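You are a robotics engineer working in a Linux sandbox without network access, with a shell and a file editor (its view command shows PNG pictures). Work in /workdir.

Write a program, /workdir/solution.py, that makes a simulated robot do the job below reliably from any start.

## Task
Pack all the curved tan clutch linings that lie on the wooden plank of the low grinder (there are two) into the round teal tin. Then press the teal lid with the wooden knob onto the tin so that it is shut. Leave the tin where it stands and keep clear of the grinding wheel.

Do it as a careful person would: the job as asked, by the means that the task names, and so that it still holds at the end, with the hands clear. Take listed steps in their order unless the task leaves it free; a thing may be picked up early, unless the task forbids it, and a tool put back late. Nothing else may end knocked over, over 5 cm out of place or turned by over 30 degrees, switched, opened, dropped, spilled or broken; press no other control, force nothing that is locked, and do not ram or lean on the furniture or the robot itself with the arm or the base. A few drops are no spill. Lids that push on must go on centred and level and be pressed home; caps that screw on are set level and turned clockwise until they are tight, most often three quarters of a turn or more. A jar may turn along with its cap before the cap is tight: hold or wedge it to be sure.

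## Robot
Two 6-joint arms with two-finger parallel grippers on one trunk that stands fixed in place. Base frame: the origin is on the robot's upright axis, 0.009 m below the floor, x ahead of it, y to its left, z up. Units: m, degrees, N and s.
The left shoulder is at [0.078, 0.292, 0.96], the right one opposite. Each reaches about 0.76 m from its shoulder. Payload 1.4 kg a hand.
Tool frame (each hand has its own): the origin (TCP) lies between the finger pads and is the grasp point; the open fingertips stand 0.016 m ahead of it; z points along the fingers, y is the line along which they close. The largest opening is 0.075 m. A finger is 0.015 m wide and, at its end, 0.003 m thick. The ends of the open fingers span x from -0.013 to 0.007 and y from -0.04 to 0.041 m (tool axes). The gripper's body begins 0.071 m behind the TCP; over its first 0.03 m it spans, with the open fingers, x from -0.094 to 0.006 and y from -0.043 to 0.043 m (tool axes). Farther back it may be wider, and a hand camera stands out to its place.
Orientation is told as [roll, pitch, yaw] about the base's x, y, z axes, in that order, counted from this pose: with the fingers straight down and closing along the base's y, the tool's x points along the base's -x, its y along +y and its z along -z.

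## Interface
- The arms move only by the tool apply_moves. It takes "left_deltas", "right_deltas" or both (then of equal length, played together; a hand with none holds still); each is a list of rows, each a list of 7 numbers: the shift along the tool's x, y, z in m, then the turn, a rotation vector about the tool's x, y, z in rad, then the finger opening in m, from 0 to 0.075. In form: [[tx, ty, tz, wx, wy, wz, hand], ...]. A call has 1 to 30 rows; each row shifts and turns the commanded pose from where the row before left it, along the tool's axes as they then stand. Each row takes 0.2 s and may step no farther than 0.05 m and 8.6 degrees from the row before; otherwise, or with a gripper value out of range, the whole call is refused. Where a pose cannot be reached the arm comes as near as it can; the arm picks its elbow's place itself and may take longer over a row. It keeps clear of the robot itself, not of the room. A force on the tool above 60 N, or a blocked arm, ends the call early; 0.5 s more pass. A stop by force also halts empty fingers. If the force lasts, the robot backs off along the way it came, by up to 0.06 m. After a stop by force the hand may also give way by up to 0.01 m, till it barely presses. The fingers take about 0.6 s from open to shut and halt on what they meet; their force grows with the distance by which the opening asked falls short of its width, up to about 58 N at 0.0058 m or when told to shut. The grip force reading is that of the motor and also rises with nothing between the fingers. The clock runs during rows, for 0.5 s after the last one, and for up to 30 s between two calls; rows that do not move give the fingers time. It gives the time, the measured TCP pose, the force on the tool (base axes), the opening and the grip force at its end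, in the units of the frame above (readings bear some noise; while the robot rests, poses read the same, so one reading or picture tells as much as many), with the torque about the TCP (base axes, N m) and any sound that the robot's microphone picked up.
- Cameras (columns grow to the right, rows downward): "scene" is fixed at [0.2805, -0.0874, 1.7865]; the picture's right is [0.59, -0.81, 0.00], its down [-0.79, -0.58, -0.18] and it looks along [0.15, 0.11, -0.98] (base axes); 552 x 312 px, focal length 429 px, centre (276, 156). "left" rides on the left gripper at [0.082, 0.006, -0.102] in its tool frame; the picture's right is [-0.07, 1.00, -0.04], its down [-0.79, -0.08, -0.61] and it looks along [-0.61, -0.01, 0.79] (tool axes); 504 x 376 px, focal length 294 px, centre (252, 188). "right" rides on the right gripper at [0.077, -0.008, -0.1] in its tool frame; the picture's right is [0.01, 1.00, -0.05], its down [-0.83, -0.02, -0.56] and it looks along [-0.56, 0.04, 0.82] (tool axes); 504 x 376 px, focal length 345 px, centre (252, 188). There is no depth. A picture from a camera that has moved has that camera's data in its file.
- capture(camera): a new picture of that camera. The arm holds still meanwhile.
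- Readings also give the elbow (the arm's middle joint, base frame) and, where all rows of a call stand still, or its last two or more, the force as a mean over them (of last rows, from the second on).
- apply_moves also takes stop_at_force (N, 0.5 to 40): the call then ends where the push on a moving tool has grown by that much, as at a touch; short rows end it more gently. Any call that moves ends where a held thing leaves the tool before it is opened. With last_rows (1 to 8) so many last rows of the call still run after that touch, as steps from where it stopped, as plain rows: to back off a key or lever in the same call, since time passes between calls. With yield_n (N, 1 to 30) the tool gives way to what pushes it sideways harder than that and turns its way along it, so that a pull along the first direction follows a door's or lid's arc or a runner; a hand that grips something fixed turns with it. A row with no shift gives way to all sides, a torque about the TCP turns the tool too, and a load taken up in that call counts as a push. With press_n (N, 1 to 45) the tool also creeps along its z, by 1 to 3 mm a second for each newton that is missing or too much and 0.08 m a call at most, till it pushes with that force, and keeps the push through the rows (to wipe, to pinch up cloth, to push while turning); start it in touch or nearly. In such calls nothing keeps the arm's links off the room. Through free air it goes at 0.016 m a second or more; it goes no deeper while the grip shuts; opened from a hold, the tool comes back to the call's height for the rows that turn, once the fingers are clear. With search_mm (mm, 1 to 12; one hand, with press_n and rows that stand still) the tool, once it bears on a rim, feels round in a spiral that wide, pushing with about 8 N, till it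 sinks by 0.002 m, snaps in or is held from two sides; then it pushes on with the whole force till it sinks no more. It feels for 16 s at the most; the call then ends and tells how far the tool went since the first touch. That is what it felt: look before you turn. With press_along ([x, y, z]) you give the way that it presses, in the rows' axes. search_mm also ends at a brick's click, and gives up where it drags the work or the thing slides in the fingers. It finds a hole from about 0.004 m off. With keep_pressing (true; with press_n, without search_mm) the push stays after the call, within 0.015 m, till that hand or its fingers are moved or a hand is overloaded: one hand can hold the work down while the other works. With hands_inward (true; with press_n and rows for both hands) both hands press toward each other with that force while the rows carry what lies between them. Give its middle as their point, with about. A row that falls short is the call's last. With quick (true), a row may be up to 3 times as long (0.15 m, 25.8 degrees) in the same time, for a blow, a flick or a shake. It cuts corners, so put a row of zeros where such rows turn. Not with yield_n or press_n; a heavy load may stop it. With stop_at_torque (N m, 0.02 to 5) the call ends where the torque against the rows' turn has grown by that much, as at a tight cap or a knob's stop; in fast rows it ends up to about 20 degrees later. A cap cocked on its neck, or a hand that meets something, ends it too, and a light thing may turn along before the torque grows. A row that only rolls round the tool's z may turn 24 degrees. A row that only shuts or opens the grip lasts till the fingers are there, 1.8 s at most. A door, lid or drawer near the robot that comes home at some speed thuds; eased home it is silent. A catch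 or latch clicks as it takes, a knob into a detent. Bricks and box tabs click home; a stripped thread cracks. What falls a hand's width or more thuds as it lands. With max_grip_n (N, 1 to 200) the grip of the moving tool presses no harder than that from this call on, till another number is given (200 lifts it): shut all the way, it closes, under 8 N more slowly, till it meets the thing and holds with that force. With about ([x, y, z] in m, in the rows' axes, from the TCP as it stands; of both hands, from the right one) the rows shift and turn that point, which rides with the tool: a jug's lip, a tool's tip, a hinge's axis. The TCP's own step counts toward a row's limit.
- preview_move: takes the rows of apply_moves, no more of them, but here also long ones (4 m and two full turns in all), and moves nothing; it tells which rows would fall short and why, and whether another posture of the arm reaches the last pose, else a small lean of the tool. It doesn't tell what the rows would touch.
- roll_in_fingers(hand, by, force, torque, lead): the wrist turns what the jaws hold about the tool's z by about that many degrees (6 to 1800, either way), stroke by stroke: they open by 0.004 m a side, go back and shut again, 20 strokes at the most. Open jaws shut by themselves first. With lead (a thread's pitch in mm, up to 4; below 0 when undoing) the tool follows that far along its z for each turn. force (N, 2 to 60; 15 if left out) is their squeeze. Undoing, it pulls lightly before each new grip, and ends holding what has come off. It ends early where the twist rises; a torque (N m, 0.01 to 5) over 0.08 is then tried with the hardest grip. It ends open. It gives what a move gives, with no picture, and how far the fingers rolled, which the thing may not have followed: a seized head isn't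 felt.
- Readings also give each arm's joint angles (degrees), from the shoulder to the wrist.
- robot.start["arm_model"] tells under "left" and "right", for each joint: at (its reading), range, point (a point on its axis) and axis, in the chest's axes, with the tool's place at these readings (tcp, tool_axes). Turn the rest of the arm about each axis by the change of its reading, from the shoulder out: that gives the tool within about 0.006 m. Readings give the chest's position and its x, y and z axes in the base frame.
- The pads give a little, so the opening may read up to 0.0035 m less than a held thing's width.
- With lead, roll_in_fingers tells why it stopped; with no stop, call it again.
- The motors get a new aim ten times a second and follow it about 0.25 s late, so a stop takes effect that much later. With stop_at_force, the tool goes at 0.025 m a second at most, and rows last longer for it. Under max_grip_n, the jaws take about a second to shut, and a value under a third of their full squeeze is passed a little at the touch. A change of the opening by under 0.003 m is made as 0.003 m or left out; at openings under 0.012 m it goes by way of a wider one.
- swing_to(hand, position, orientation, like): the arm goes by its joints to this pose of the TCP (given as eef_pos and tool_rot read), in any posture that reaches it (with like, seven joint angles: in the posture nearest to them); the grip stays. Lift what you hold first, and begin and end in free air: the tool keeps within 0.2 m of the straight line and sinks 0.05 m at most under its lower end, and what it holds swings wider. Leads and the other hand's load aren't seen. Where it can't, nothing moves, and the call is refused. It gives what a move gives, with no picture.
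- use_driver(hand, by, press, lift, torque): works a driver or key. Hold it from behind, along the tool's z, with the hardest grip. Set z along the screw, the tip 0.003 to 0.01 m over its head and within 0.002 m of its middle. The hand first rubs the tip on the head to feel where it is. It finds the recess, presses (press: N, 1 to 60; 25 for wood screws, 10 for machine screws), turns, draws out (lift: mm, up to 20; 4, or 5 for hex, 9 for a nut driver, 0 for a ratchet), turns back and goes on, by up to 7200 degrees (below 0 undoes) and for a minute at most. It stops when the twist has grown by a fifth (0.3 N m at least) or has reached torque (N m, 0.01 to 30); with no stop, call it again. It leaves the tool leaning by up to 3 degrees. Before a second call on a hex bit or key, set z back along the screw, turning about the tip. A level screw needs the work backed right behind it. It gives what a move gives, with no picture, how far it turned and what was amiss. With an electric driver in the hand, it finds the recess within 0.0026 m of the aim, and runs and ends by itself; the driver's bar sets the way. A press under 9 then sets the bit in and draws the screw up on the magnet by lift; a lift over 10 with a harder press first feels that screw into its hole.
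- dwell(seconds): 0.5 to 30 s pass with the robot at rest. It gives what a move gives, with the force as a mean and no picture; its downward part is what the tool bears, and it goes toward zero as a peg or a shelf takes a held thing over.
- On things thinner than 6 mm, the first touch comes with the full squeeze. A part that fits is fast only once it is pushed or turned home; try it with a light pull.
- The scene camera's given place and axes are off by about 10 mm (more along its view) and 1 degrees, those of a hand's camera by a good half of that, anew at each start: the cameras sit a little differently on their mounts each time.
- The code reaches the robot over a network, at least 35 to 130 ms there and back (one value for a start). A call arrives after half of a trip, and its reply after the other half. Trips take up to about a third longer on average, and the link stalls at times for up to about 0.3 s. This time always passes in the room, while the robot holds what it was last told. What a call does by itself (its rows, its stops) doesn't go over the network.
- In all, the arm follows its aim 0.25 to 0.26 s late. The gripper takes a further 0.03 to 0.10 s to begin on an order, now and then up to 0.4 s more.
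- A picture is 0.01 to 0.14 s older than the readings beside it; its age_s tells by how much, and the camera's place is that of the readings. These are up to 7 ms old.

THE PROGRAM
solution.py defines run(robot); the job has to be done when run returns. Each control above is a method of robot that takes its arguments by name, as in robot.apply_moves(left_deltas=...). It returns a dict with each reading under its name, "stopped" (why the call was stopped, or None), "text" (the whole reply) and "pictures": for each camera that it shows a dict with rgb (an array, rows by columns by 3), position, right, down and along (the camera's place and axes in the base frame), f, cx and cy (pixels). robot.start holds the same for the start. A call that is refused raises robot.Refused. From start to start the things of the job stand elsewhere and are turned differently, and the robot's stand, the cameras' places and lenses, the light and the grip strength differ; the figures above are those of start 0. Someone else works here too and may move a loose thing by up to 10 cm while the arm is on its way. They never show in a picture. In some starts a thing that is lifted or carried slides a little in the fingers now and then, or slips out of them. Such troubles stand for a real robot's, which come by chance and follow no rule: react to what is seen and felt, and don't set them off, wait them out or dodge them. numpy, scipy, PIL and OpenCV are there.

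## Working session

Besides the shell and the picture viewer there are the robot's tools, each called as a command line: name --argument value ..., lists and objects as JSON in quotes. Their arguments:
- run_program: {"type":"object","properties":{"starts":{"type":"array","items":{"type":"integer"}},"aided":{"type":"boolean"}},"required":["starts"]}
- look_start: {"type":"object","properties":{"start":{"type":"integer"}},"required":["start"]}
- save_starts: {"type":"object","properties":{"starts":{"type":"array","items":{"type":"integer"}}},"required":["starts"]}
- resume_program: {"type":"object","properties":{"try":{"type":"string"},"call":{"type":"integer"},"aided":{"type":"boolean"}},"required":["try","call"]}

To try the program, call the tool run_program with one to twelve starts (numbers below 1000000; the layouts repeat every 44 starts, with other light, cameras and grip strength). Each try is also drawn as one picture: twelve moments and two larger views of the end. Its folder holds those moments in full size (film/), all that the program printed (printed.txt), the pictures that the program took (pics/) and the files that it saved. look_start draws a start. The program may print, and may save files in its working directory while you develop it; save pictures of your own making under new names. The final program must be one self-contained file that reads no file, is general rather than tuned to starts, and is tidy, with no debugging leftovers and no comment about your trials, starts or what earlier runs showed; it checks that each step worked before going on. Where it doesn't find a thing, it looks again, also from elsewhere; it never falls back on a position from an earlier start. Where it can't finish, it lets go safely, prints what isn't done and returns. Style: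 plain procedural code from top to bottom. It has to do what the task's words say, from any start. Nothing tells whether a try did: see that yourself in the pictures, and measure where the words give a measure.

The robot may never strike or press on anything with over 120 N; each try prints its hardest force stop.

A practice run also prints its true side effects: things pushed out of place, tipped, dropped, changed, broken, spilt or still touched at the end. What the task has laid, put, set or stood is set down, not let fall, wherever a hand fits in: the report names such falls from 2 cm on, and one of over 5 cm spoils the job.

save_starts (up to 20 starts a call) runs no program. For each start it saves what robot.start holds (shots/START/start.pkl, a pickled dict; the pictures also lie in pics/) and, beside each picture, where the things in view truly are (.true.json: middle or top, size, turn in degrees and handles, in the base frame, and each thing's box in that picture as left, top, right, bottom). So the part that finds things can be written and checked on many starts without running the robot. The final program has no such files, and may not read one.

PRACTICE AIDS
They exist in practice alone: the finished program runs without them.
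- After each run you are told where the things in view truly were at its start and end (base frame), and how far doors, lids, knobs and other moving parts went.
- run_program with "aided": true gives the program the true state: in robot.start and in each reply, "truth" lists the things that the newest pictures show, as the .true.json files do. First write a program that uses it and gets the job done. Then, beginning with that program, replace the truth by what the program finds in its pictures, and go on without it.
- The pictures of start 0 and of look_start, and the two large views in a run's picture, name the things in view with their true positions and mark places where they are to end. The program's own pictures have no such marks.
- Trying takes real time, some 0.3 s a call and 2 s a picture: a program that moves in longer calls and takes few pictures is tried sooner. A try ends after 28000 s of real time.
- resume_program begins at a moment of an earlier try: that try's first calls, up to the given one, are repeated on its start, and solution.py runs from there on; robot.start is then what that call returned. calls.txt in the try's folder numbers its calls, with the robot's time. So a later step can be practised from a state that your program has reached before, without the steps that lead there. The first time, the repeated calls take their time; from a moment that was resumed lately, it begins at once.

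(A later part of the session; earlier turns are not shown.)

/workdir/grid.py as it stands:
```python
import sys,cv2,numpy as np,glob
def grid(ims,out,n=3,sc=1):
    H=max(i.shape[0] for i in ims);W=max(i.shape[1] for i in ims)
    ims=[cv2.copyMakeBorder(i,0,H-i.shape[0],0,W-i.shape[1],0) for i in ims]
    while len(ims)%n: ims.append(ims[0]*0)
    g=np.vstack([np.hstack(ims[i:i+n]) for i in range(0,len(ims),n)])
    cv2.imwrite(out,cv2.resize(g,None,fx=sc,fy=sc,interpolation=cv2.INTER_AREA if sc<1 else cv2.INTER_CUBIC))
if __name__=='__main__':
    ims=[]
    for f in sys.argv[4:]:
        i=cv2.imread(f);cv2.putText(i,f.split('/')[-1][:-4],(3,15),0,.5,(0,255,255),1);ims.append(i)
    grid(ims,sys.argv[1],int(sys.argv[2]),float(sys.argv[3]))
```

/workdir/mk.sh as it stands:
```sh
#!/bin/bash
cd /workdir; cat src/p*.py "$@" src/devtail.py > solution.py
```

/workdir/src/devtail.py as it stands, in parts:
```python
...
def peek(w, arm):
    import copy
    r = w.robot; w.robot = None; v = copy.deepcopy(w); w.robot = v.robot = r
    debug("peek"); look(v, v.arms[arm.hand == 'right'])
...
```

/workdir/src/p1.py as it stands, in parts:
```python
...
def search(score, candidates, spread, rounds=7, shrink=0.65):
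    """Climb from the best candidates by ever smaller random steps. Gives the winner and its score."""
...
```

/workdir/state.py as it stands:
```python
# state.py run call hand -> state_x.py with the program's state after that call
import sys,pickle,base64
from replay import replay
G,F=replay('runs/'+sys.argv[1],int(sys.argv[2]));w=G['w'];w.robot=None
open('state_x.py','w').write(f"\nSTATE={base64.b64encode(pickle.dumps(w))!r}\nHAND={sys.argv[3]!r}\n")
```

View /workdir/intin.png

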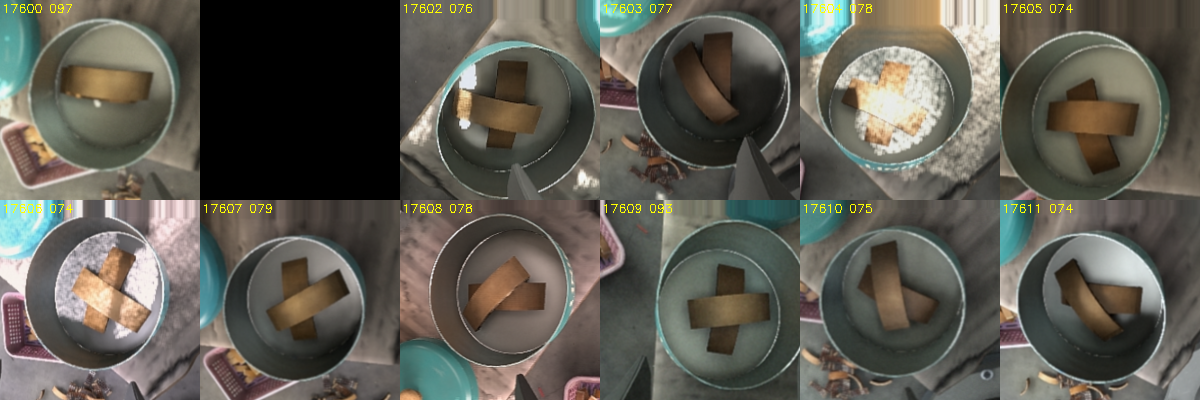

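run_program --starts '[17612,17613,17614,17615,17616,17617,17618,17619,17620,17621,17622,17623]'

```text
start 17612: the program ran to its end; ended at 193 s after 100 calls; force stops 0; side effects: none; picture: runs/053_start17612/film.png
truly, at the start (base frame, m): clutch lining middle [0.528, -0.103, 0.561], turned -31.0 degrees; packing tin middle [0.512, 0.006, 0.579], turned -89.0 degrees; clutch lining middle [0.444, -0.037, 0.561], turned -74.0 degrees; low grinder wheel middle [0.672, -0.267, 0.679], turned to -0.0 degrees (shut 0.0, open 360.0); lid middle [0.621, 0.048, 0.576], turned -89.0 degrees
truly, at the end (base frame, m): packing tin middle [0.511, 0.008, 0.579], turned -89.0 degrees; low grinder wheel middle [0.672, -0.267, 0.679], turned to -0.0 degrees (shut 0.0, open 360.0); low grinder switch middle [0.629, -0.309, 0.592], turned to -12.0 degrees (shut -12.0, open 12.0); fan rotor middle [0.174, -0.478, 0.54], turned to 0.0 degrees (shut 0.0, open 360.0); lid middle [0.511, 0.008, 0.612], turned -89.0 degrees
truly, parts that move: low grinder wheel turns from 0 (shut) to 360 (open) degrees: -0 at the start, -0 to -0 on the way, -0 at the end; low grinder switch turns from -12 (shut) to 12 (open) degrees: -12 at the start, -12 to -12 on the way, -12 at the end; fan rotor turns from 0 (shut) to 360 (open) degrees: 0 at the start, 0 to 0 on the way, 0 at the end
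Both linings are in the tin and its lid is pressed home.

start 17613: the program ran to its end; ended at 237 s after 115 calls; force stops 0; side effects: none; picture: runs/053_start17613/film.png
truly, at the start (base frame, m): clutch lining middle [0.492, -0.033, 0.563], turned -139.0 degrees; packing tin middle [0.466, 0.057, 0.581], turned -90.0 degrees; clutch lining middle [0.405, 0.011, 0.563], turned -71.0 degrees; low grinder wheel middle [0.622, -0.219, 0.681], turned to -0.0 degrees (shut 0.0, open 360.0); lid middle [0.576, 0.097, 0.578], turned -90.0 degrees
truly, at the end (base frame, m): packing tin middle [0.467, 0.057, 0.581], turned -90.0 degrees; low grinder wheel middle [0.622, -0.219, 0.681], turned to -0.0 degrees (shut 0.0, open 360.0); low grinder switch middle [0.578, -0.26, 0.593], turned to -12.0 degrees (shut -12.0, open 12.0); lid middle [0.467, 0.057, 0.614], turned -95.0 degrees
truly, parts that move: low grinder wheel turns from 0 (shut) to 360 (open) degrees: -0 at the start, -0 to -0 on the way, -0 at the end; low grinder switch turns from -12 (shut) to 12 (open) degrees: -12 at the start, -12 to -12 on the way, -12 at the end; fan rotor turns from 0 (shut) to 360 (open) degrees: 0 at the start, 0 to 0 on the way, 0 at the end
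Both linings are in the tin and its lid is pressed home.

start 17614: the program ran to its end; ended at 194 s after 97 calls; force stops 0; side effects: none; picture: runs/053_start17614/film.png
truly, at the start (base frame, m): clutch lining middle [0.476, -0.035, 0.555], turned 8.0 degrees; packing tin middle [0.461, 0.067, 0.574], turned -84.0 degrees; clutch lining middle [0.414, 0.009, 0.555], turned -51.0 degrees; low grinder wheel middle [0.646, -0.19, 0.674], turned to -0.0 degrees (shut 0.0, open 360.0); low grinder switch middle [0.607, -0.236, 0.586], turned to -12.0 degrees (shut -12.0, open 12.0); lid middle [0.566, 0.119, 0.571], turned -84.0 degrees
truly, at the end (base frame, m): packing tin middle [0.461, 0.068, 0.574], turned -84.0 degrees; lid middle [0.461, 0.068, 0.607], turned -84.0 degrees; low grinder wheel middle [0.646, -0.19, 0.674], turned to -0.0 degrees (shut 0.0, open 360.0); low grinder switch middle [0.607, -0.236, 0.586], turned to -12.0 degrees (shut -12.0, open 12.0)
truly, parts that move: low grinder wheel turns from 0 (shut) to 360 (open) degrees: -0 at the start, -0 to -0 on the way, -0 at the end; low grinder switch turns from -12 (shut) to 12 (open) degrees: -12 at the start, -12 to -12 on the way, -12 at the end; fan rotor turns from 0 (shut) to 360 (open) degrees: 0 at the start, 0 to 0 on the way, 0 at the end
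Both linings are in the tin and its lid is pressed home.

start 17615: the program ran to its end; ended at 186 s after 92 calls; force stops 0; side effects: none; picture: runs/053_start17615/film.png
truly, at the start (base frame, m): clutch lining middle [0.535, -0.034, 0.559], turned -2.0 degrees; packing tin middle [0.51, 0.069, 0.578], turned -83.0 degrees; clutch lining middle [0.446, 0.02, 0.559], turned -70.0 degrees; lid middle [0.615, 0.121, 0.575], turned -83.0 degrees; low grinder wheel middle [0.697, -0.187, 0.678], turned to -0.0 degrees (shut 0.0, open 360.0); low grinder switch middle [0.658, -0.233, 0.59], turned to -12.0 degrees (shut -12.0, open 12.0)
truly, at the end (base frame, m): packing tin middle [0.511, 0.066, 0.578], turned -83.0 degrees; fan rotor middle [0.222, -0.446, 0.538], turned to 0.0 degrees (shut 0.0, open 360.0); lid middle [0.511, 0.066, 0.611], turned -83.0 degrees; low grinder wheel middle [0.697, -0.187, 0.678], turned to -0.0 degrees (shut 0.0, open 360.0); low grinder switch middle [0.658, -0.233, 0.59], turned to -12.0 degrees (shut -12.0, open 12.0)
truly, parts that move: low grinder wheel turns from 0 (shut) to 360 (open) degrees: -0 at the start, -0 to -0 on the way, -0 at the end; low grinder switch turns from -12 (shut) to 12 (open) degrees: -12 at the start, -12 to -12 on the way, -12 at the end; fan rotor turns from 0 (shut) to 360 (open) degrees: 0 at the start, 0 to 0 on the way, 0 at the end
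Both linings are in the tin and its lid is pressed home.

start 17616: the program ran to its end; ended at 190 s after 94 calls; force stops 0; side effects: none; picture: runs/053_start17616/film.png
truly, at the start (base frame, m): clutch lining middle [0.551, -0.071, 0.565], turned 164.0 degrees; packing tin middle [0.541, 0.03, 0.584], turned -90.0 degrees; clutch lining middle [0.479, -0.01, 0.565], turned -70.0 degrees; lid middle [0.651, 0.07, 0.581], turned -90.0 degrees; low grinder wheel middle [0.698, -0.246, 0.684], turned to -0.0 degrees (shut 0.0, open 360.0); low grinder switch middle [0.654, -0.287, 0.596], turned to -12.0 degrees (shut -12.0, open 12.0)
truly, at the end (base frame, m): packing tin middle [0.542, 0.029, 0.584], turned -90.0 degrees; low grinder wheel middle [0.698, -0.246, 0.684], turned to -0.0 degrees (shut 0.0, open 360.0); fan rotor middle [0.197, -0.449, 0.544], turned to 0.0 degrees (shut 0.0, open 360.0); low grinder switch middle [0.654, -0.287, 0.596], turned to -12.0 degrees (shut -12.0, open 12.0); lid middle [0.542, 0.029, 0.617], turned -91.0 degrees
truly, parts that move: low grinder wheel turns from 0 (shut) to 360 (open) degrees: -0 at the start, -0 to -0 on the way, -0 at the end; low grinder switch turns from -12 (shut) to 12 (open) degrees: -12 at the start, -12 to -12 on the way, -12 at the end; fan rotor turns from 0 (shut) to 360 (open) degrees: 0 at the start, 0 to 0 on the way, 0 at the end
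Both linings are in the tin and its lid is pressed home.

start 17617: the program ran to its end; ended at 680 s after 433 calls; force stops 0; side effects: tin/cap on the floor; tin was pushed out of place; picture: runs/053_start17617/film.png
truly, at the start (base frame, m): clutch lining middle [0.542, -0.133, 0.549], turned -84.0 degrees; packing tin middle [0.553, -0.027, 0.567], turned -91.0 degrees; clutch lining middle [0.481, -0.069, 0.549], turned -84.0 degrees; low grinder wheel middle [0.703, -0.306, 0.667], turned to -0.0 degrees (shut 0.0, open 360.0); lid middle [0.664, 0.011, 0.564], turned -91.0 degrees
truly, at the end (base frame, m): clutch lining middle [0.613, -0.065, 0.557], turned 6.0 degrees; packing tin middle [0.612, -0.065, 0.567], turned -82.0 degrees; clutch lining middle [0.604, -0.064, 0.553], turned 9.0 degrees; low grinder wheel middle [0.703, -0.306, 0.667], turned to 0.0 degrees (shut 0.0, open 360.0); low grinder switch middle [0.658, -0.346, 0.58], turned to -12.0 degrees (shut -12.0, open 12.0); fan rotor middle [0.197, -0.497, 0.528], turned to 0.0 degrees (shut 0.0, open 360.0)
truly, parts that move: low grinder wheel turns from 0 (shut) to 360 (open) degrees: -0 at the start, -0 to -0 on the way, 0 at the end; low grinder switch turns from -12 (shut) to 12 (open) degrees: -12 at the start, -12 to -12 on the way, -12 at the end; fan rotor turns from 0 (shut) to 360 (open) degrees: 0 at the start, 0 to 0 on the way, 0 at the end; fan head turns from 0 (shut) to -24 (open) degrees: -0.1 at the start, -0.1 to -0.1 on the way, -0.1 at the end
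Not done: could not find the lid. 2 of 2 linings are packed and the tin is not shut.

start 17618: the program ran to its end; ended at 224 s after 114 calls; force stops 0; side effects: none; picture: runs/053_start17618/film.png
truly, at the start (base frame, m): clutch lining middle [0.541, -0.161, 0.55], turned -92.0 degrees; packing tin middle [0.545, -0.05, 0.569], turned -95.0 degrees; clutch lining middle [0.479, -0.085, 0.55], turned -75.0 degrees; low grinder wheel middle [0.677, -0.338, 0.669], turned to -0.0 degrees (shut 0.0, open 360.0); low grinder switch middle [0.63, -0.375, 0.581], turned to -12.0 degrees (shut -12.0, open 12.0)
truly, at the end (base frame, m): packing tin middle [0.547, -0.051, 0.569], turned -95.0 degrees; low grinder wheel middle [0.677, -0.338, 0.669], turned to -0.0 degrees (shut 0.0, open 360.0); low grinder switch middle [0.63, -0.375, 0.581], turned to -12.0 degrees (shut -12.0, open 12.0); lid middle [0.547, -0.051, 0.602], turned -96.0 degrees
truly, parts that move: low grinder wheel turns from 0 (shut) to 360 (open) degrees: -0 at the start, -0 to -0 on the way, -0 at the end; low grinder switch turns from -12 (shut) to 12 (open) degrees: -12 at the start, -12 to -12 on the way, -12 at the end; fan rotor turns from 0 (shut) to 360 (open) degrees: 0 at the start, 0 to 0 on the way, 0 at the end
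Both linings are in the tin and its lid is pressed home.

start 17619: the program ran to its end; ended at 244 s after 106 calls; force stops 0; side effects: none; picture: runs/053_start17619/film.png
truly, at the start (base frame, m): clutch lining middle [0.509, -0.06, 0.553], turned -40.0 degrees; packing tin middle [0.486, 0.039, 0.571], turned -89.0 degrees; clutch lining middle [0.418, 0.003, 0.553], turned -67.0 degrees; low grinder wheel middle [0.646, -0.235, 0.672], turned to -0.0 degrees (shut 0.0, open 360.0); lid middle [0.596, 0.08, 0.568], turned -89.0 degrees
truly, at the end (base frame, m): packing tin middle [0.486, 0.039, 0.571], turned -89.0 degrees; low grinder wheel middle [0.646, -0.235, 0.672], turned to -0.0 degrees (shut 0.0, open 360.0); low grinder switch middle [0.602, -0.277, 0.584], turned to -12.0 degrees (shut -12.0, open 12.0); lid middle [0.486, 0.039, 0.604], turned -90.0 degrees; fan rotor middle [0.147, -0.444, 0.532], turned to 0.0 degrees (shut 0.0, open 360.0)
truly, parts that move: low grinder wheel turns from 0 (shut) to 360 (open) degrees: -0 at the start, -0 to -0 on the way, -0 at the end; fan rotor turns from 0 (shut) to 360 (open) degrees: 0 at the start, 0 to 0 on the way, 0 at the end; low grinder switch turns from -12 (shut) to 12 (open) degrees: -12 at the start, -12 to -12 on the way, -12 at the end; fan head turns from 0 (shut) to -24 (open) degrees: -0.1 at the start, -0.1 to -0.1 on the way, -0.1 at the end
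Both linings are in the tin and its lid is pressed home.

start 17620: the program ran to its end; ended at 255 s after 131 calls; force stops 0; side effects: none; picture: runs/053_start17620/film.png
truly, at the start (base frame, m): clutch lining middle [0.576, -0.1, 0.564], turned 74.0 degrees; packing tin middle [0.553, 0.002, 0.583], turned -89.0 degrees; clutch lining middle [0.486, -0.033, 0.564], turned -72.0 degrees; low grinder wheel middle [0.716, -0.27, 0.683], turned to -0.0 degrees (shut 0.0, open 360.0)
truly, at the end (base frame, m): packing tin middle [0.556, 0.0, 0.583], turned -89.0 degrees; fan rotor middle [0.218, -0.484, 0.543], turned to 0.0 degrees (shut 0.0, open 360.0); low grinder wheel middle [0.716, -0.27, 0.683], turned to -0.0 degrees (shut 0.0, open 360.0); low grinder switch middle [0.672, -0.312, 0.595], turned to -12.0 degrees (shut -12.0, open 12.0)
truly, parts that move: low grinder wheel turns from 0 (shut) to 360 (open) degrees: -0 at the start, -0 to -0 on the way, -0 at the end; fan rotor turns from 0 (shut) to 360 (open) degrees: 0 at the start, 0 to 0 on the way, 0 at the end; low grinder switch turns from -12 (shut) to 12 (open) degrees: -12 at the start, -12 to -12 on the way, -12 at the end
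Both linings are in the tin and its lid is pressed home.

start 17621: the program ran to its end; ended at 187 s after 99 calls; force stops 0; side effects: none; picture: runs/053_start17621/film.png
truly, at the start (base frame, m): clutch lining middle [0.58, -0.097, 0.549], turned -154.0 degrees; packing tin middle [0.536, -0.017, 0.567], turned -90.0 degrees; clutch lining middle [0.475, -0.065, 0.549], turned -70.0 degrees; low grinder wheel middle [0.693, -0.292, 0.667], turned to -0.0 degrees (shut 0.0, open 360.0); fan rotor middle [0.193, -0.498, 0.528], turned to 0.0 degrees (shut 0.0, open 360.0)
truly, at the end (base frame, m): packing tin middle [0.536, -0.015, 0.567], turned -90.0 degrees; low grinder wheel middle [0.693, -0.292, 0.667], turned to -0.0 degrees (shut 0.0, open 360.0); low grinder switch middle [0.65, -0.333, 0.58], turned to -12.0 degrees (shut -12.0, open 12.0); fan rotor middle [0.193, -0.498, 0.528], turned to 0.0 degrees (shut 0.0, open 360.0); lid middle [0.536, -0.015, 0.6], turned -89.0 degrees
truly, parts that move: low grinder wheel turns from 0 (shut) to 360 (open) degrees: -0 at the start, -0 to -0 on the way, -0 at the end; fan rotor turns from 0 (shut) to 360 (open) degrees: 0 at the start, 0 to 0 on the way, 0 at the end; low grinder switch turns from -12 (shut) to 12 (open) degrees: -12 at the start, -12 to -12 on the way, -12 at the end
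Both linings are in the tin and its lid is pressed home.

start 17622: the program ran to its end; ended at 259 s after 140 calls; force stops 0; side effects: none; picture: runs/053_start17622/film.png
truly, at the start (base frame, m): clutch lining middle [0.552, -0.123, 0.555], turned 81.0 degrees; packing tin middle [0.536, -0.016, 0.573], turned -91.0 degrees; clutch lining middle [0.473, -0.064, 0.555], turned -76.0 degrees; low grinder wheel middle [0.687, -0.294, 0.673], turned to -0.0 degrees (shut 0.0, open 360.0); low grinder switch middle [0.643, -0.334, 0.585], turned to -12.0 degrees (shut -12.0, open 12.0); lid middle [0.646, 0.022, 0.57], turned -91.0 degrees
truly, at the end (base frame, m): packing tin middle [0.536, -0.015, 0.573], turned -91.0 degrees; low grinder wheel middle [0.687, -0.294, 0.673], turned to -0.0 degrees (shut 0.0, open 360.0); low grinder switch middle [0.643, -0.334, 0.585], turned to -12.0 degrees (shut -12.0, open 12.0); lid middle [0.536, -0.015, 0.606], turned -92.0 degrees; fan rotor middle [0.182, -0.488, 0.533], turned to 0.0 degrees (shut 0.0, open 360.0)
truly, parts that move: low grinder wheel turns from 0 (shut) to 360 (open) degrees: -0 at the start, -0 to -0 on the way, -0 at the end; low grinder switch turns from -12 (shut) to 12 (open) degrees: -12 at the start, -12 to -12 on the way, -12 at the end; fan rotor turns from 0 (shut) to 360 (open) degrees: 0 at the start, 0 to 0 on the way, 0 at the end
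Both linings are in the tin and its lid is pressed home.

start 17623: the program ran to its end; ended at 222 s after 103 calls; force stops 0; side effects: none; picture: runs/053_start17623/film.png
truly, at the start (base frame, m): clutch lining middle [0.503, -0.111, 0.557], turned -46.0 degrees; packing tin middle [0.49, -0.018, 0.576], turned -92.0 degrees; clutch lining middle [0.426, -0.071, 0.557], turned -82.0 degrees; lid middle [0.601, 0.019, 0.573], turned -92.0 degrees; low grinder wheel middle [0.638, -0.299, 0.676], turned to -0.0 degrees (shut 0.0, open 360.0)
truly, at the end (base frame, m): packing tin middle [0.489, -0.018, 0.576], turned -92.0 degrees; low grinder wheel middle [0.638, -0.299, 0.676], turned to -0.0 degrees (shut 0.0, open 360.0); low grinder switch middle [0.592, -0.338, 0.588], turned to -12.0 degrees (shut -12.0, open 12.0); lid middle [0.489, -0.018, 0.609], turned -92.0 degrees
truly, parts that move: low grinder wheel turns from 0 (shut) to 360 (open) degrees: -0 at the start, -0 to -0 on the way, -0 at the end; low grinder switch turns from -12 (shut) to 12 (open) degrees: -12 at the start, -12 to -12 on the way, -12 at the end; fan rotor turns from 0 (shut) to 360 (open) degrees: 0 at the start, 0 to 0 on the way, 0 at the end
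Both linings are in the tin and its lid is pressed home.
```

View /workdir/runs/053_start17617/film.png

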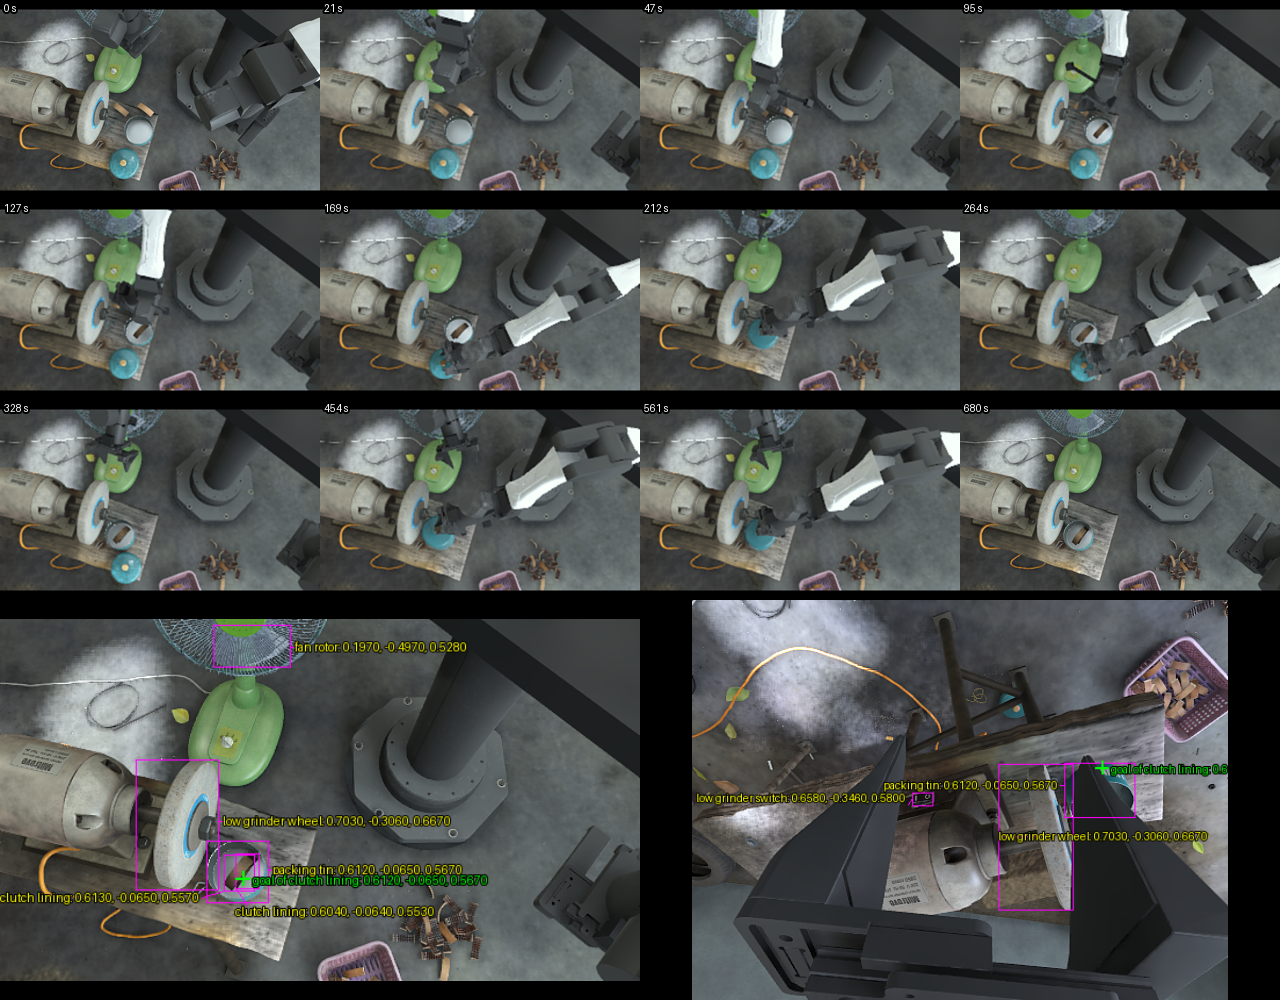

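```bash
cd /workdir && cat > mkdev.sh <<'EOF'
#!/bin/bash
# dev build without extra pictures, so that it acts as the final one does
cd /workdir; cat src/p*.py "$@" src/devtail.py | grep -v 'peek(w, .*# DEV$' > solution.py
EOF
chmod +x mkdev.sh; ./mkdev.sh; cat lb.sh
```

```text
#!/bin/bash
for r in "$@"; do echo == $r; grep "FAULT\|HEARD\|discover lid\|] hold\| fit \|STROKE\|STOPPED\|press\|knob w" runs/$r/dbg.txt | uniq | sed 's/ t=[0-9]*//; s/\(discover lid [0-9.-]*\).*/\1/; s/\(hold [a-z]*\) \[ *[^ ]* *\([^ ]*\).*\] /\1 \2 q/; s/ moved.*//; s/\(STOPPED .\{20\}\).*/\1/; s/  */ /g; s/\[[0-9]*\] press/p/' | tr '\n' ';'; echo; done
```

run_program --starts '[17617,17620,17622]'

```text
start 17617: the program ran to its end; ended at 928 s after 615 calls; force stops 0; side effects: tin was pushed out of place; picture: runs/054_start17617/film.png
truly, at the start (base frame, m): clutch lining middle [0.542, -0.133, 0.549], turned -84.0 degrees; packing tin middle [0.553, -0.027, 0.567], turned -91.0 degrees; clutch lining middle [0.481, -0.069, 0.549], turned -84.0 degrees; low grinder wheel middle [0.703, -0.306, 0.667], turned to -0.0 degrees (shut 0.0, open 360.0); lid middle [0.664, 0.011, 0.564], turned -91.0 degrees
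truly, at the end (base frame, m): clutch lining middle [0.621, -0.067, 0.558], turned 19.0 degrees; packing tin middle [0.621, -0.072, 0.567], turned -79.0 degrees; clutch lining middle [0.611, -0.07, 0.553], turned 44.0 degrees; low grinder wheel middle [0.703, -0.306, 0.667], turned to -13.6 degrees (shut 0.0, open 360.0); low grinder switch middle [0.658, -0.346, 0.58], turned to -12.0 degrees (shut -12.0, open 12.0)
truly, parts that move: low grinder wheel turns from 0 (shut) to 360 (open) degrees: -0 at the start, -13.7 to -0 on the way, -13.6 at the end; low grinder switch turns from -12 (shut) to 12 (open) degrees: -12 at the start, -12 to -12 on the way, -12 at the end; fan rotor turns from 0 (shut) to 360 (open) degrees: 0 at the start, 0 to 0 on the way, 0 at the end
Not done: the lid did not go home. 2 of 2 linings are packed and the tin is not shut.

start 17620: the program ran to its end; ended at 208 s after 105 calls; force stops 0; side effects: none; picture: runs/054_start17620/film.png
truly, at the start (base frame, m): clutch lining middle [0.576, -0.1, 0.564], turned 74.0 degrees; packing tin middle [0.553, 0.002, 0.583], turned -89.0 degrees; clutch lining middle [0.486, -0.033, 0.564], turned -72.0 degrees; low grinder wheel middle [0.716, -0.27, 0.683], turned to -0.0 degrees (shut 0.0, open 360.0)
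truly, at the end (base frame, m): packing tin middle [0.553, 0.002, 0.583], turned -89.0 degrees; fan rotor middle [0.218, -0.484, 0.543], turned to 0.0 degrees (shut 0.0, open 360.0); low grinder wheel middle [0.716, -0.27, 0.683], turned to -0.0 degrees (shut 0.0, open 360.0); low grinder switch middle [0.672, -0.312, 0.595], turned to -12.0 degrees (shut -12.0, open 12.0)
truly, parts that move: low grinder wheel turns from 0 (shut) to 360 (open) degrees: -0 at the start, -0 to -0 on the way, -0 at the end; fan rotor turns from 0 (shut) to 360 (open) degrees: 0 at the start, 0 to 0 on the way, 0 at the end; low grinder switch turns from -12 (shut) to 12 (open) degrees: -12 at the start, -12 to -12 on the way, -12 at the end
Both linings are in the tin and its lid is pressed home.

start 17622: the program ran to its end; ended at 259 s after 129 calls; force stops 0; side effects: none; picture: runs/054_start17622/film.png
truly, at the start (base frame, m): clutch lining middle [0.552, -0.123, 0.555], turned 81.0 degrees; packing tin middle [0.536, -0.016, 0.573], turned -91.0 degrees; clutch lining middle [0.473, -0.064, 0.555], turned -76.0 degrees; low grinder wheel middle [0.687, -0.294, 0.673], turned to -0.0 degrees (shut 0.0, open 360.0); low grinder switch middle [0.643, -0.334, 0.585], turned to -12.0 degrees (shut -12.0, open 12.0); lid middle [0.646, 0.022, 0.57], turned -91.0 degrees
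truly, at the end (base frame, m): packing tin middle [0.536, -0.015, 0.573], turned -91.0 degrees; low grinder wheel middle [0.687, -0.294, 0.673], turned to -0.0 degrees (shut 0.0, open 360.0); low grinder switch middle [0.643, -0.334, 0.585], turned to -12.0 degrees (shut -12.0, open 12.0); lid middle [0.536, -0.015, 0.606], turned -91.0 degrees; fan rotor middle [0.182, -0.488, 0.533], turned to 0.0 degrees (shut 0.0, open 360.0)
truly, parts that move: low grinder wheel turns from 0 (shut) to 360 (open) degrees: -0 at the start, -0 to -0 on the way, -0 at the end; low grinder switch turns from -12 (shut) to 12 (open) degrees: -12 at the start, -12 to -12 on the way, -12 at the end; fan rotor turns from 0 (shut) to 360 (open) degrees: 0 at the start, 0 to 0 on the way, 0 at the end
Both linings are in the tin and its lid is pressed home.
```

```bash
cd /workdir && n=$(grep -n '\] hold' runs/054_start17617/dbg.txt | head -1 | cut -d: -f1); tail -n +$n runs/054_start17617/dbg.txt | head -75 | cut -c1-170
```

```text
[57 t=115] hold left [-0.6058  1.1016  0.0001  0.006  -0.0157  0.0007] 0.95
[57 t=115]   fit [112.7  35.2 -50. ] tilt [0. 0.]
[57 t=115]   fit [112.7  35.2 -50. ] tilt [0. 0.]
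[57 t=115] route 1 1 enough 2.0 got 3.3 ends 3.3 9.8
[59 t=127] route 1 1 enough 2.0 got 5.6 ends 9.6 5.6
[61 t=132] look left ['grinder', 'lid'] hand shift [1.9 3.  0.4] grinder:1.00/23/0.16 lid:0.89/28/0.24
[61 t=132] route 1 2 enough 2.0 got 3.0 ends 5.7 2.4
[63 t=134] look left ['grinder', 'lid', 'tin'] hand shift [-1.6  0.2 -1. ] grinder:0.93/15/0.16 tin:0.93/23/0.28 lid:0.83/66/0.43
[63 t=134]   glide [  1.5   1.5 -27.2] 0.8
[64 t=136]   glide [-1.6  0.5 -2. ] 0.3
[65 t=136]   glide [-0.7  0.6 -1.1] 0.5
[66 t=136] look left ['lid', 'tin'] hand shift [-1.5 -2.6 -2.3] tin:0.76/25/0.34 lid:0.74/41/0.23
[66 t=136]   glide [ 1.6  1.1 -0.7] 0.4
[67 t=138]   glide [-1.7  1.2 -1.9] 0.4
[68 t=138]   glide [-0.8  0.9 -2.1] 0.2
[69 t=139]   glide [ 0.3  0.6 -0.6] 0.6
[70 t=140] knob width 0.0204
[70 t=140]   glide [ 0.  0. 20.] 0.0
[71 t=142]   glide [ 0.1 -1.   0.3] 0.3
[71 t=142] route 2 1 enough 2.0 got 2.2 ends 2.6 3.7
[72 t=147] route 1 1 enough 2.0 got 4.2 ends 9.7 4.2
[74 t=152] look left ['grinder', 'lid', 'tin'] hand shift [1.8 0.  0.4] grinder:1.00/20/0.16 tin:0.90/31/0.20 lid:0.16/40/0.86
[75 t=152] look right ['lid', 'tin'] hand shift [ 1.4 -0.1  1. ] tin:0.80/64/0.20 lid:0.34/35/0.36
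[75 t=152]   fit [-5.2  4.8 34.1] tilt [-9.3  6.9]
[75 t=152]   glide [  3.1  -3.4 -20.3] 5.8
[76 t=154]   glide [-1.1  0.8 -1.8] 0.5
[77 t=155]   glide [-0.5  0.2 -0.8] 0.2
[78 t=155] look left ['lid', 'tin'] hand shift [0.6 0.2 0.5] tin:0.86/38/0.22 lid:0.41/45/0.55
[79 t=155] look right ['lid', 'tin'] hand shift [-0.1 -0.1  0. ] tin:0.84/61/0.20 lid:0.29/45/0.55
[79 t=155]   fit [-1.8  3.4 14.8] tilt [-6.1  3.7]
[79 t=155] STROKE
[81 t=158] second search found grinder
[81 t=158] look left ['grinder', 'lid', 'tin'] hand shift [-0.1  1.7 -0.9] tin:0.77/24/0.15 lid:0.51/39/0.55 grinder:0.92/18/0.22
[82 t=158] look right ['lid', 'tin'] hand shift [-0.3  0.3  0.1] tin:0.87/34/0.21 lid:0.34/45/0.35
[82 t=158]   fit [ 2.5 -1.1 -8.1] tilt [-8.7  2.8]
[82 t=158]   glide [ 0.  0. 25.] 0.0
[83 t=160]   glide [ 0.6 -1.2  3.3] 0.2
[84 t=160] look left ['lid', 'tin'] hand shift [-0.6  0.  -1. ] tin:0.74/37/0.21 lid:0.19/52/0.72
[85 t=160] look right ['lid', 'tin'] hand shift [ 0.2 -0.   0. ] tin:0.78/64/0.20 lid:0.24/46/0.91
[85 t=160]   fit [ 1.  -0.7 16.7] tilt [-4.  3.]
[85 t=160]   glide [-6.3  4.4 -3.8] 0.7
[86 t=161]   glide [-0.1  0.8 -0.5] 0.4
[87 t=161] look left ['lid', 'tin'] hand shift [ 0.4 -0.2  0.5] tin:0.89/38/0.17 lid:0.23/49/0.81
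[88 t=161] look right ['lid', 'tin'] hand shift [ 0.1  0.1 -0. ] tin:0.78/63/0.21 lid:0.31/44/0.30
[88 t=161]   fit [-4.7  3.  14.6] tilt [-2.3  1.9]
[88 t=161] STROKE
[90 t=164] look left ['lid', 'tin'] hand shift [-0.6  3.  -3. ] tin:0.48/41/0.29 lid:0.38/44/0.67
[91 t=164] look right ['lid', 'tin'] hand shift [-0.1  0.2  0. ] tin:0.88/53/0.37 lid:0.29/38/0.33
[91 t=164]   fit [-2.5  3.3  8.8] tilt [-2.6  2.5]
[91 t=164]   glide [-3.6  0.8  4. ] 2.2
[92 t=166]   glide [ 1.2 -1.8  4.6] 0.4
[93 t=167]   glide [ 1.5 -1.   3.7] 0.4
[94 t=168]   glide [ 0.9 -0.9  2.3] 0.3
[96 t=169] look left ['lid', 'tin'] hand shift [-0.8  0.2 -1. ] tin:0.81/42/0.22 lid:0.33/45/0.82
[97 t=169] look right ['lid', 'tin'] hand shift [0.  0.1 0.1] tin:0.90/55/0.21 lid:0.33/39/0.21
[97 t=169]   fit [-8.   4.7 10.3] tilt [-4.4  3.1]
[97 t=169] STROKE
[99 t=171] look left ['grinder', 'lid', 'tin'] hand shift [ 0.3 -0.2  0.1] grinder:1.00/16/0.11 tin:0.80/23/0.23 lid:0.72/40/0.29
[100 t=171] look right ['lid', 'tin'] hand shift [-0.1  0.4 -0. ] tin:0.88/36/0.18 lid:0.26/39/0.66
[100 t=171]   fit [ 2.5 -2.1 -5.4] tilt [-7.2  4.8]
[100 t=171]   glide [ 0.  0. 25.] 0.0
[101 t=173]   glide [-0.2 -0.7  0.9] 0.3
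[102 t=173] look left ['grinder', 'lid', 'tin'] hand shift [-0.8  0.  -1.5] grinder:1.00/14/0.10 tin:0.80/35/0.29 lid:0.30/49/0.80
[103 t=173] look right ['tin'] hand shift [ 0.1 -0.  -0. ] tin:0.88/64/0.18
[103 t=173] route 1 1 enough 2.0 got 3.1 ends 3.7 3.1
[105 t=176] look left ['grinder', 'lid', 'tin'] hand shift [ 0.1  0.2 -0.2] grinder:1.00/14/0.17 tin:0.86/35/0.28 lid:0.25/44/0.77
[106 t=176] look right ['grinder', 'lid', 'tin'] hand shift [ 0.1  0.1 -1.4] grinder:0.72/40/0.23 tin:0.90/64/0.21 lid:0.19/32/0.88
[106 t=176]   fit [ 6.1 -3.1 18.3] tilt [-1.8  0.8]
[106 t=176]   glide [-12.6   8.1  -5.8] 3.8
[107 t=178]   glide [ 0.9 -0.1  0. ] 0.3
[108 t=178] look left ['lid', 'tin'] hand shift [-0.4  0.  -0.6] tin:0.85/41/0.21 lid:0.28/47/0.86
[109 t=178] look right ['grinder', 'lid', 'tin'] hand shift [ 1.3  0.4 -0. ] grinder:0.72/40/0.22 tin:0.89/57/0.17 lid:0.20/32/0.87
[109 t=178]   fit [-10.2   4.3  12.1] tilt [-3.5  3. ]
[109 t=178] STROKE
[111 t=181] look left ['lid', 'tin'] hand shift [-0.  -0.5  0.7] tin:0.83/35/0.33 lid:0.42/40/0.76
```

```bash
cd /workdir && d=runs/054_start17617; python3 grid.py g.png 3 1 $d/v066_left.jpg $d/v074_left.jpg $d/v075_right.jpg $d/v079_right.jpg $d/v081_left.jpg $d/v082_right.jpg
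```

```text
(no output)
```

View /workdir/g.png

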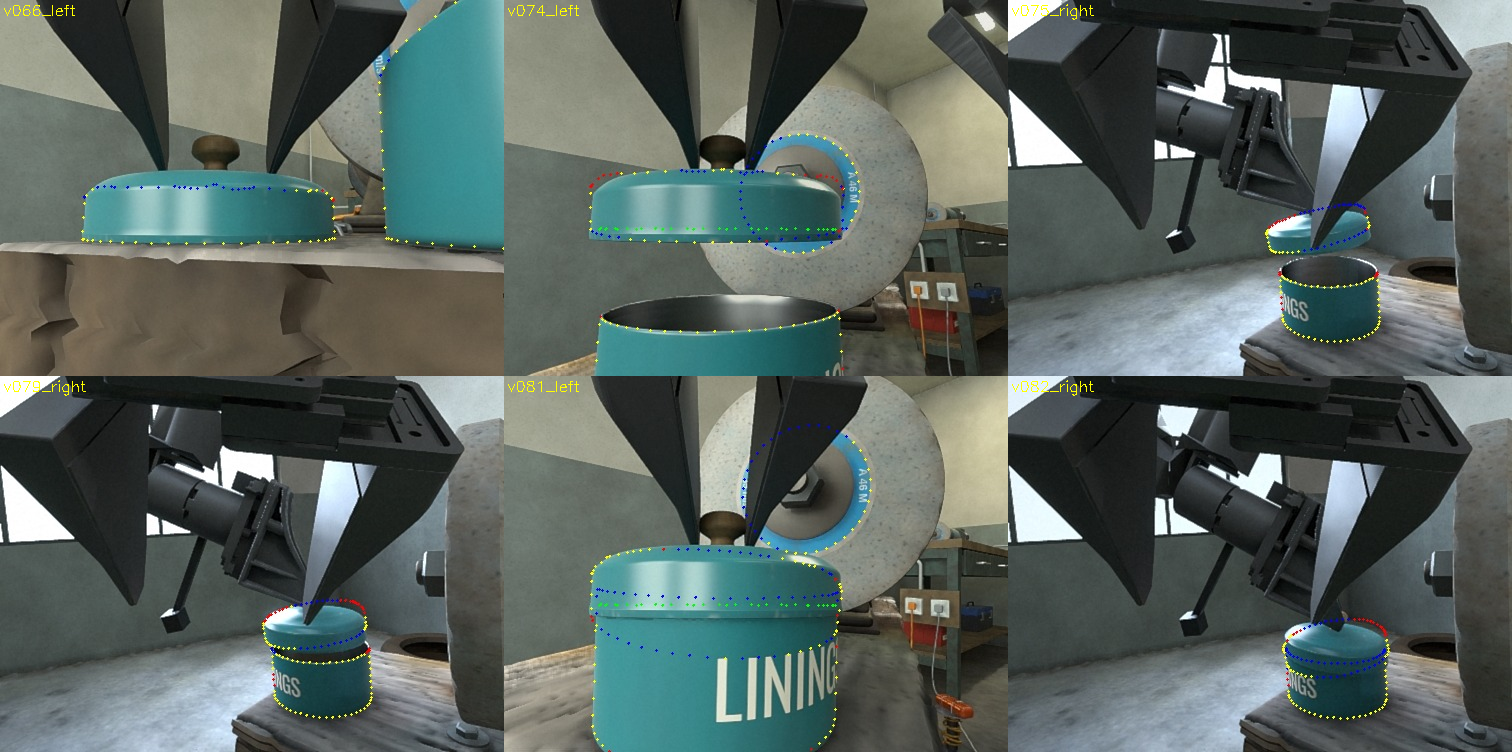

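```bash
cd /workdir && cat replay.py; cat mkres.py; cat t54.py; ls runs | sed 's/_start.*//' | uniq -c | tail -16 | tr '\n' ' '; df -h /workdir | tail -1
```

```text
# python3 -i style: replay(run, upto) re-runs a run's own solution.py against its log and returns the frames at that call
import pickle,os,sys,tempfile
class Stop(BaseException): pass
def replay(run,upto):
    L=pickle.load(open(run+'/log.pkl','rb'));G={'__name__':'sol'};exec(compile(open(run+'/solution.py').read(),run+'/solution.py','exec'),G);frames={}
    class Fake:
        start=L[0][2];Refused=KeyError;i=0
        def __getattr__(s,n):
            def f(**k):
                s.i+=1
                if s.i>upto or s.i>=len(L):
                    fr=sys._getframe(1)
                    while fr: frames.setdefault(fr.f_code.co_name,dict(fr.f_locals));fr=fr.f_back
                    raise Stop
                assert L[s.i][0]==n,(s.i,n);G['LOG'].append(L[s.i]);return L[s.i][2]
            return f
    G['debug']=lambda *a:None;G['debug_track']=lambda **k:None
    try: G['real_run'](Fake())
    except Stop: pass
    G['w']=G['WORLD'][0];G['L']=L
    return G,frames
# python3 mkres.py run call exp.py : solution that resumes with the world state of that run
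import sys,pickle,base64,zlib,os
from replay import replay
n=int(sys.argv[2]);G,F=replay(sys.argv[1],n);w=G['w'];w.robot=None
for a in w.arms:
    P=G['read_pose'](G['L'][0][2],a.hand)
    for name,k,o in G['L'][:n+1]:
        if name=='swing_to' and k['hand']==a.hand: P=G['read_pose'](o,a.hand)
        for row in k.get(a.hand+'_deltas',[]): P=P@G['frame'](row[:3],row[3:6]);a.grip=row[6]
    a.aim=G['inverse'](a,P)[0]
open('exp/state.py','w').write("import base64,zlib\nSTATE=%r\ndef resumed(robot):\n    w=pickle.loads(zlib.decompress(base64.b64decode(STATE)));w.robot=robot;WORLD.append(w);return w\n"%base64.b64encode(zlib.compress(pickle.dumps(w))).decode())
os.system('./mk.sh exp/state.py '+sys.argv[3])
# lid discovery in every far picture of runs
from dev import *
import copy
for r in sys.argv[1:]:
    w0=pickle.load(open(f'runs/{r}/world.pkl','rb'));L=pickle.load(open(f'runs/{r}/log.pkl','rb'));out=[];Q=[]
    def debug(t,*a):
        if t.startswith('discover'): Q.append(t.split()[2])
    discover.__globals__['debug']=debug
    for i,(n,k,o) in enumerate(L):
        if i>=int(os.environ.get("FROM",0)) and n=="capture" and k['camera']!='scene':
            w=copy.deepcopy(w0);w.things.pop('lid',None);w.linings=[]
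            last=[x[2] for x in L[:i+1] if 'left_eef_pos' in x[2]][-1];take_readings(w,last)
            if min(a.width for a in w.arms)<0.07: continue
            w.robot=Record(capture=lambda camera:o);Q.clear();a=w.arms[k['camera']=='right'];v=look(w,a,['lid'])
            if 'lid' in v.found:
                P=thing_pose(w,'lid');d=thing_pose(w,'grinder')[:3,:3].T@(P[:3,3]-place_of(w,'tin'));out.append(f"{i}:{Q[0]} {(d*1000).round().astype(int).tolist()} {np.degrees(norm(P[:2,2])):.0f}")
            else: out.append(f"{i}:{Q[0] if Q else ''} -")
    print(r,' | '.join(out))
     12 039      12 040      12 041      12 042      12 043      12 044       1 045       8 046       6 047       8 048       8 049       1 050       1 051      12 052      12 053       3 054 /dev/vda        252G   14G   68G  17% /
```

```bash
cd /workdir && for d in runs/04[234]_* runs/054*; do python3 - $d <<'EOF'
import sys,re
d=sys.argv[1]; t=open(d+'/dbg.txt').read()
m=re.search(r'\] hold (\w+) \[ *(\S+) +(\S+)',t)
if m:
    r=t[t.index('knob width'):]
    hs=[x for h,x in re.findall(r'look (\w+).*lid:([\d.-]+)',r) if h==m[1]][:4]; os_=[x for h,x in re.findall(r'look (\w+).*lid:([\d.-]+)',r) if h!=m[1]][:4]
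    print(f"{float(m[3]):.2f}",d[-5:],m[1][0],r.count('STROKE'),' '.join(hs),'|',' '.join(os_))
EOF
done | sort
```

```text
0.47 13214 l 1 0.85 0.88 0.92 | 0.73 0.74 0.51 0.73
0.51 13202 l 1 0.90 0.82 0.87 | 0.75 0.75 0.51 0.75
0.55 13240 l 1 0.94 0.93 0.88 | 0.66 0.69 0.49 0.51
0.59 13213 l 1 0.89 0.85 0.90 | 0.61 0.80 0.76 0.87
0.65 13219 l 1 0.92 0.93 0.90 | 0.55 0.46 0.46 0.56
0.73 13215 l 1 0.91 0.94 0.47 0.88 | 0.54 0.62 0.40 0.47
0.73 13230 l 1 0.94 0.92 0.84 | 0.65 0.67 0.51 0.59
0.76 13208 l 1 0.81 0.86 0.65 | 0.69 0.81 0.74 0.72
0.80 13243 l 1 0.93 0.85 0.92 | 0.63 0.75 0.68 0.76
0.81 13203 l 1 0.94 0.88 0.92 | 0.60 0.62 0.53 0.65
0.82 13228 l 1 0.84 0.92 0.58 | 0.69 0.77 0.51 0.63
0.82 13229 l 1 0.85 0.86 0.87 | 0.76 0.81 0.74 0.76
0.85 13206 l 1 0.94 0.88 0.92 | 0.74 0.74 0.71 0.68
0.88 13212 l 1 0.93 0.91 0.89 | 0.78 0.83 0.84 0.84
0.89 13233 l 1 0.92 0.81 0.88 | 0.72 0.74 0.64 0.73
0.90 13209 l 1 0.87 0.93 0.91 | 0.73 0.81 0.67 0.87
0.91 13221 l 1 0.68 0.33 0.48 0.26 | 0.75 0.78 0.47 0.18
0.92 t8810 r 1 0.43 0.46 0.34 | 0.88 0.91 0.82 0.84
0.93 13201 l 1 1.00 1.00 0.73 0.93 | 0.86 0.91 0.67 0.91
0.93 13211 l 1 0.92 0.94 0.80 | 0.62 0.60 0.47 0.70
0.93 13224 l 1 0.95 0.89 0.80 | 0.65 0.66 0.60 0.75
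0.93 13234 l 1 0.64 0.55 0.83 | 0.61 0.48 0.27 0.59
0.93 13235 l 1 0.90 0.91 0.80 | 0.81 0.81 0.58 0.74
0.93 13237 l 1 0.95 0.95 0.48 | 0.69 0.65 0.57 0.71
0.94 13200 l 1 0.63 0.77 0.77 | 0.81 0.82 0.63 0.80
0.94 13207 l 1 0.73 0.75 0.68 0.80 | 0.88 0.81 0.50 0.25
0.94 13231 r 1 0.44 0.47 0.32 | 0.94 0.95 0.65 0.92
0.95 13241 l 1 0.97 0.88 0.81 | 0.78 0.82 0.72 0.76
0.96 13242 l 1 0.74 0.74 0.73 | 0.81 0.82 0.46 0.71
0.98 13216 l 1 0.85 0.82 0.83 | 0.56 0.73 0.61 0.74
0.98 13222 l 1 0.77 0.77 0.69 0.65 | 0.70 0.73 0.73 0.47
0.98 13226 l 1 0.61 0.71 0.93 0.69 | 0.72 0.74 0.52 0.47
0.98 17620 l 1 0.79 0.84 0.86 | 0.75 0.76 0.45 0.60
0.98 17622 l 1 0.81 0.77 0.70 | 0.71 0.75 0.49 0.73
0.99 13232 l 1 0.87 0.74 0.80 | 0.66 0.74 0.63 0.68
1.09 13205 l 1 0.68 0.69 0.66 | 0.81 0.84 0.71 0.79
1.10 17617 l 32 0.16 0.41 0.51 0.19 | 0.34 0.29 0.34 0.24
1.13 13204 l 0 0.19 0.43 0.49 0.43 | 0.48 0.39 0.30 0.40
```

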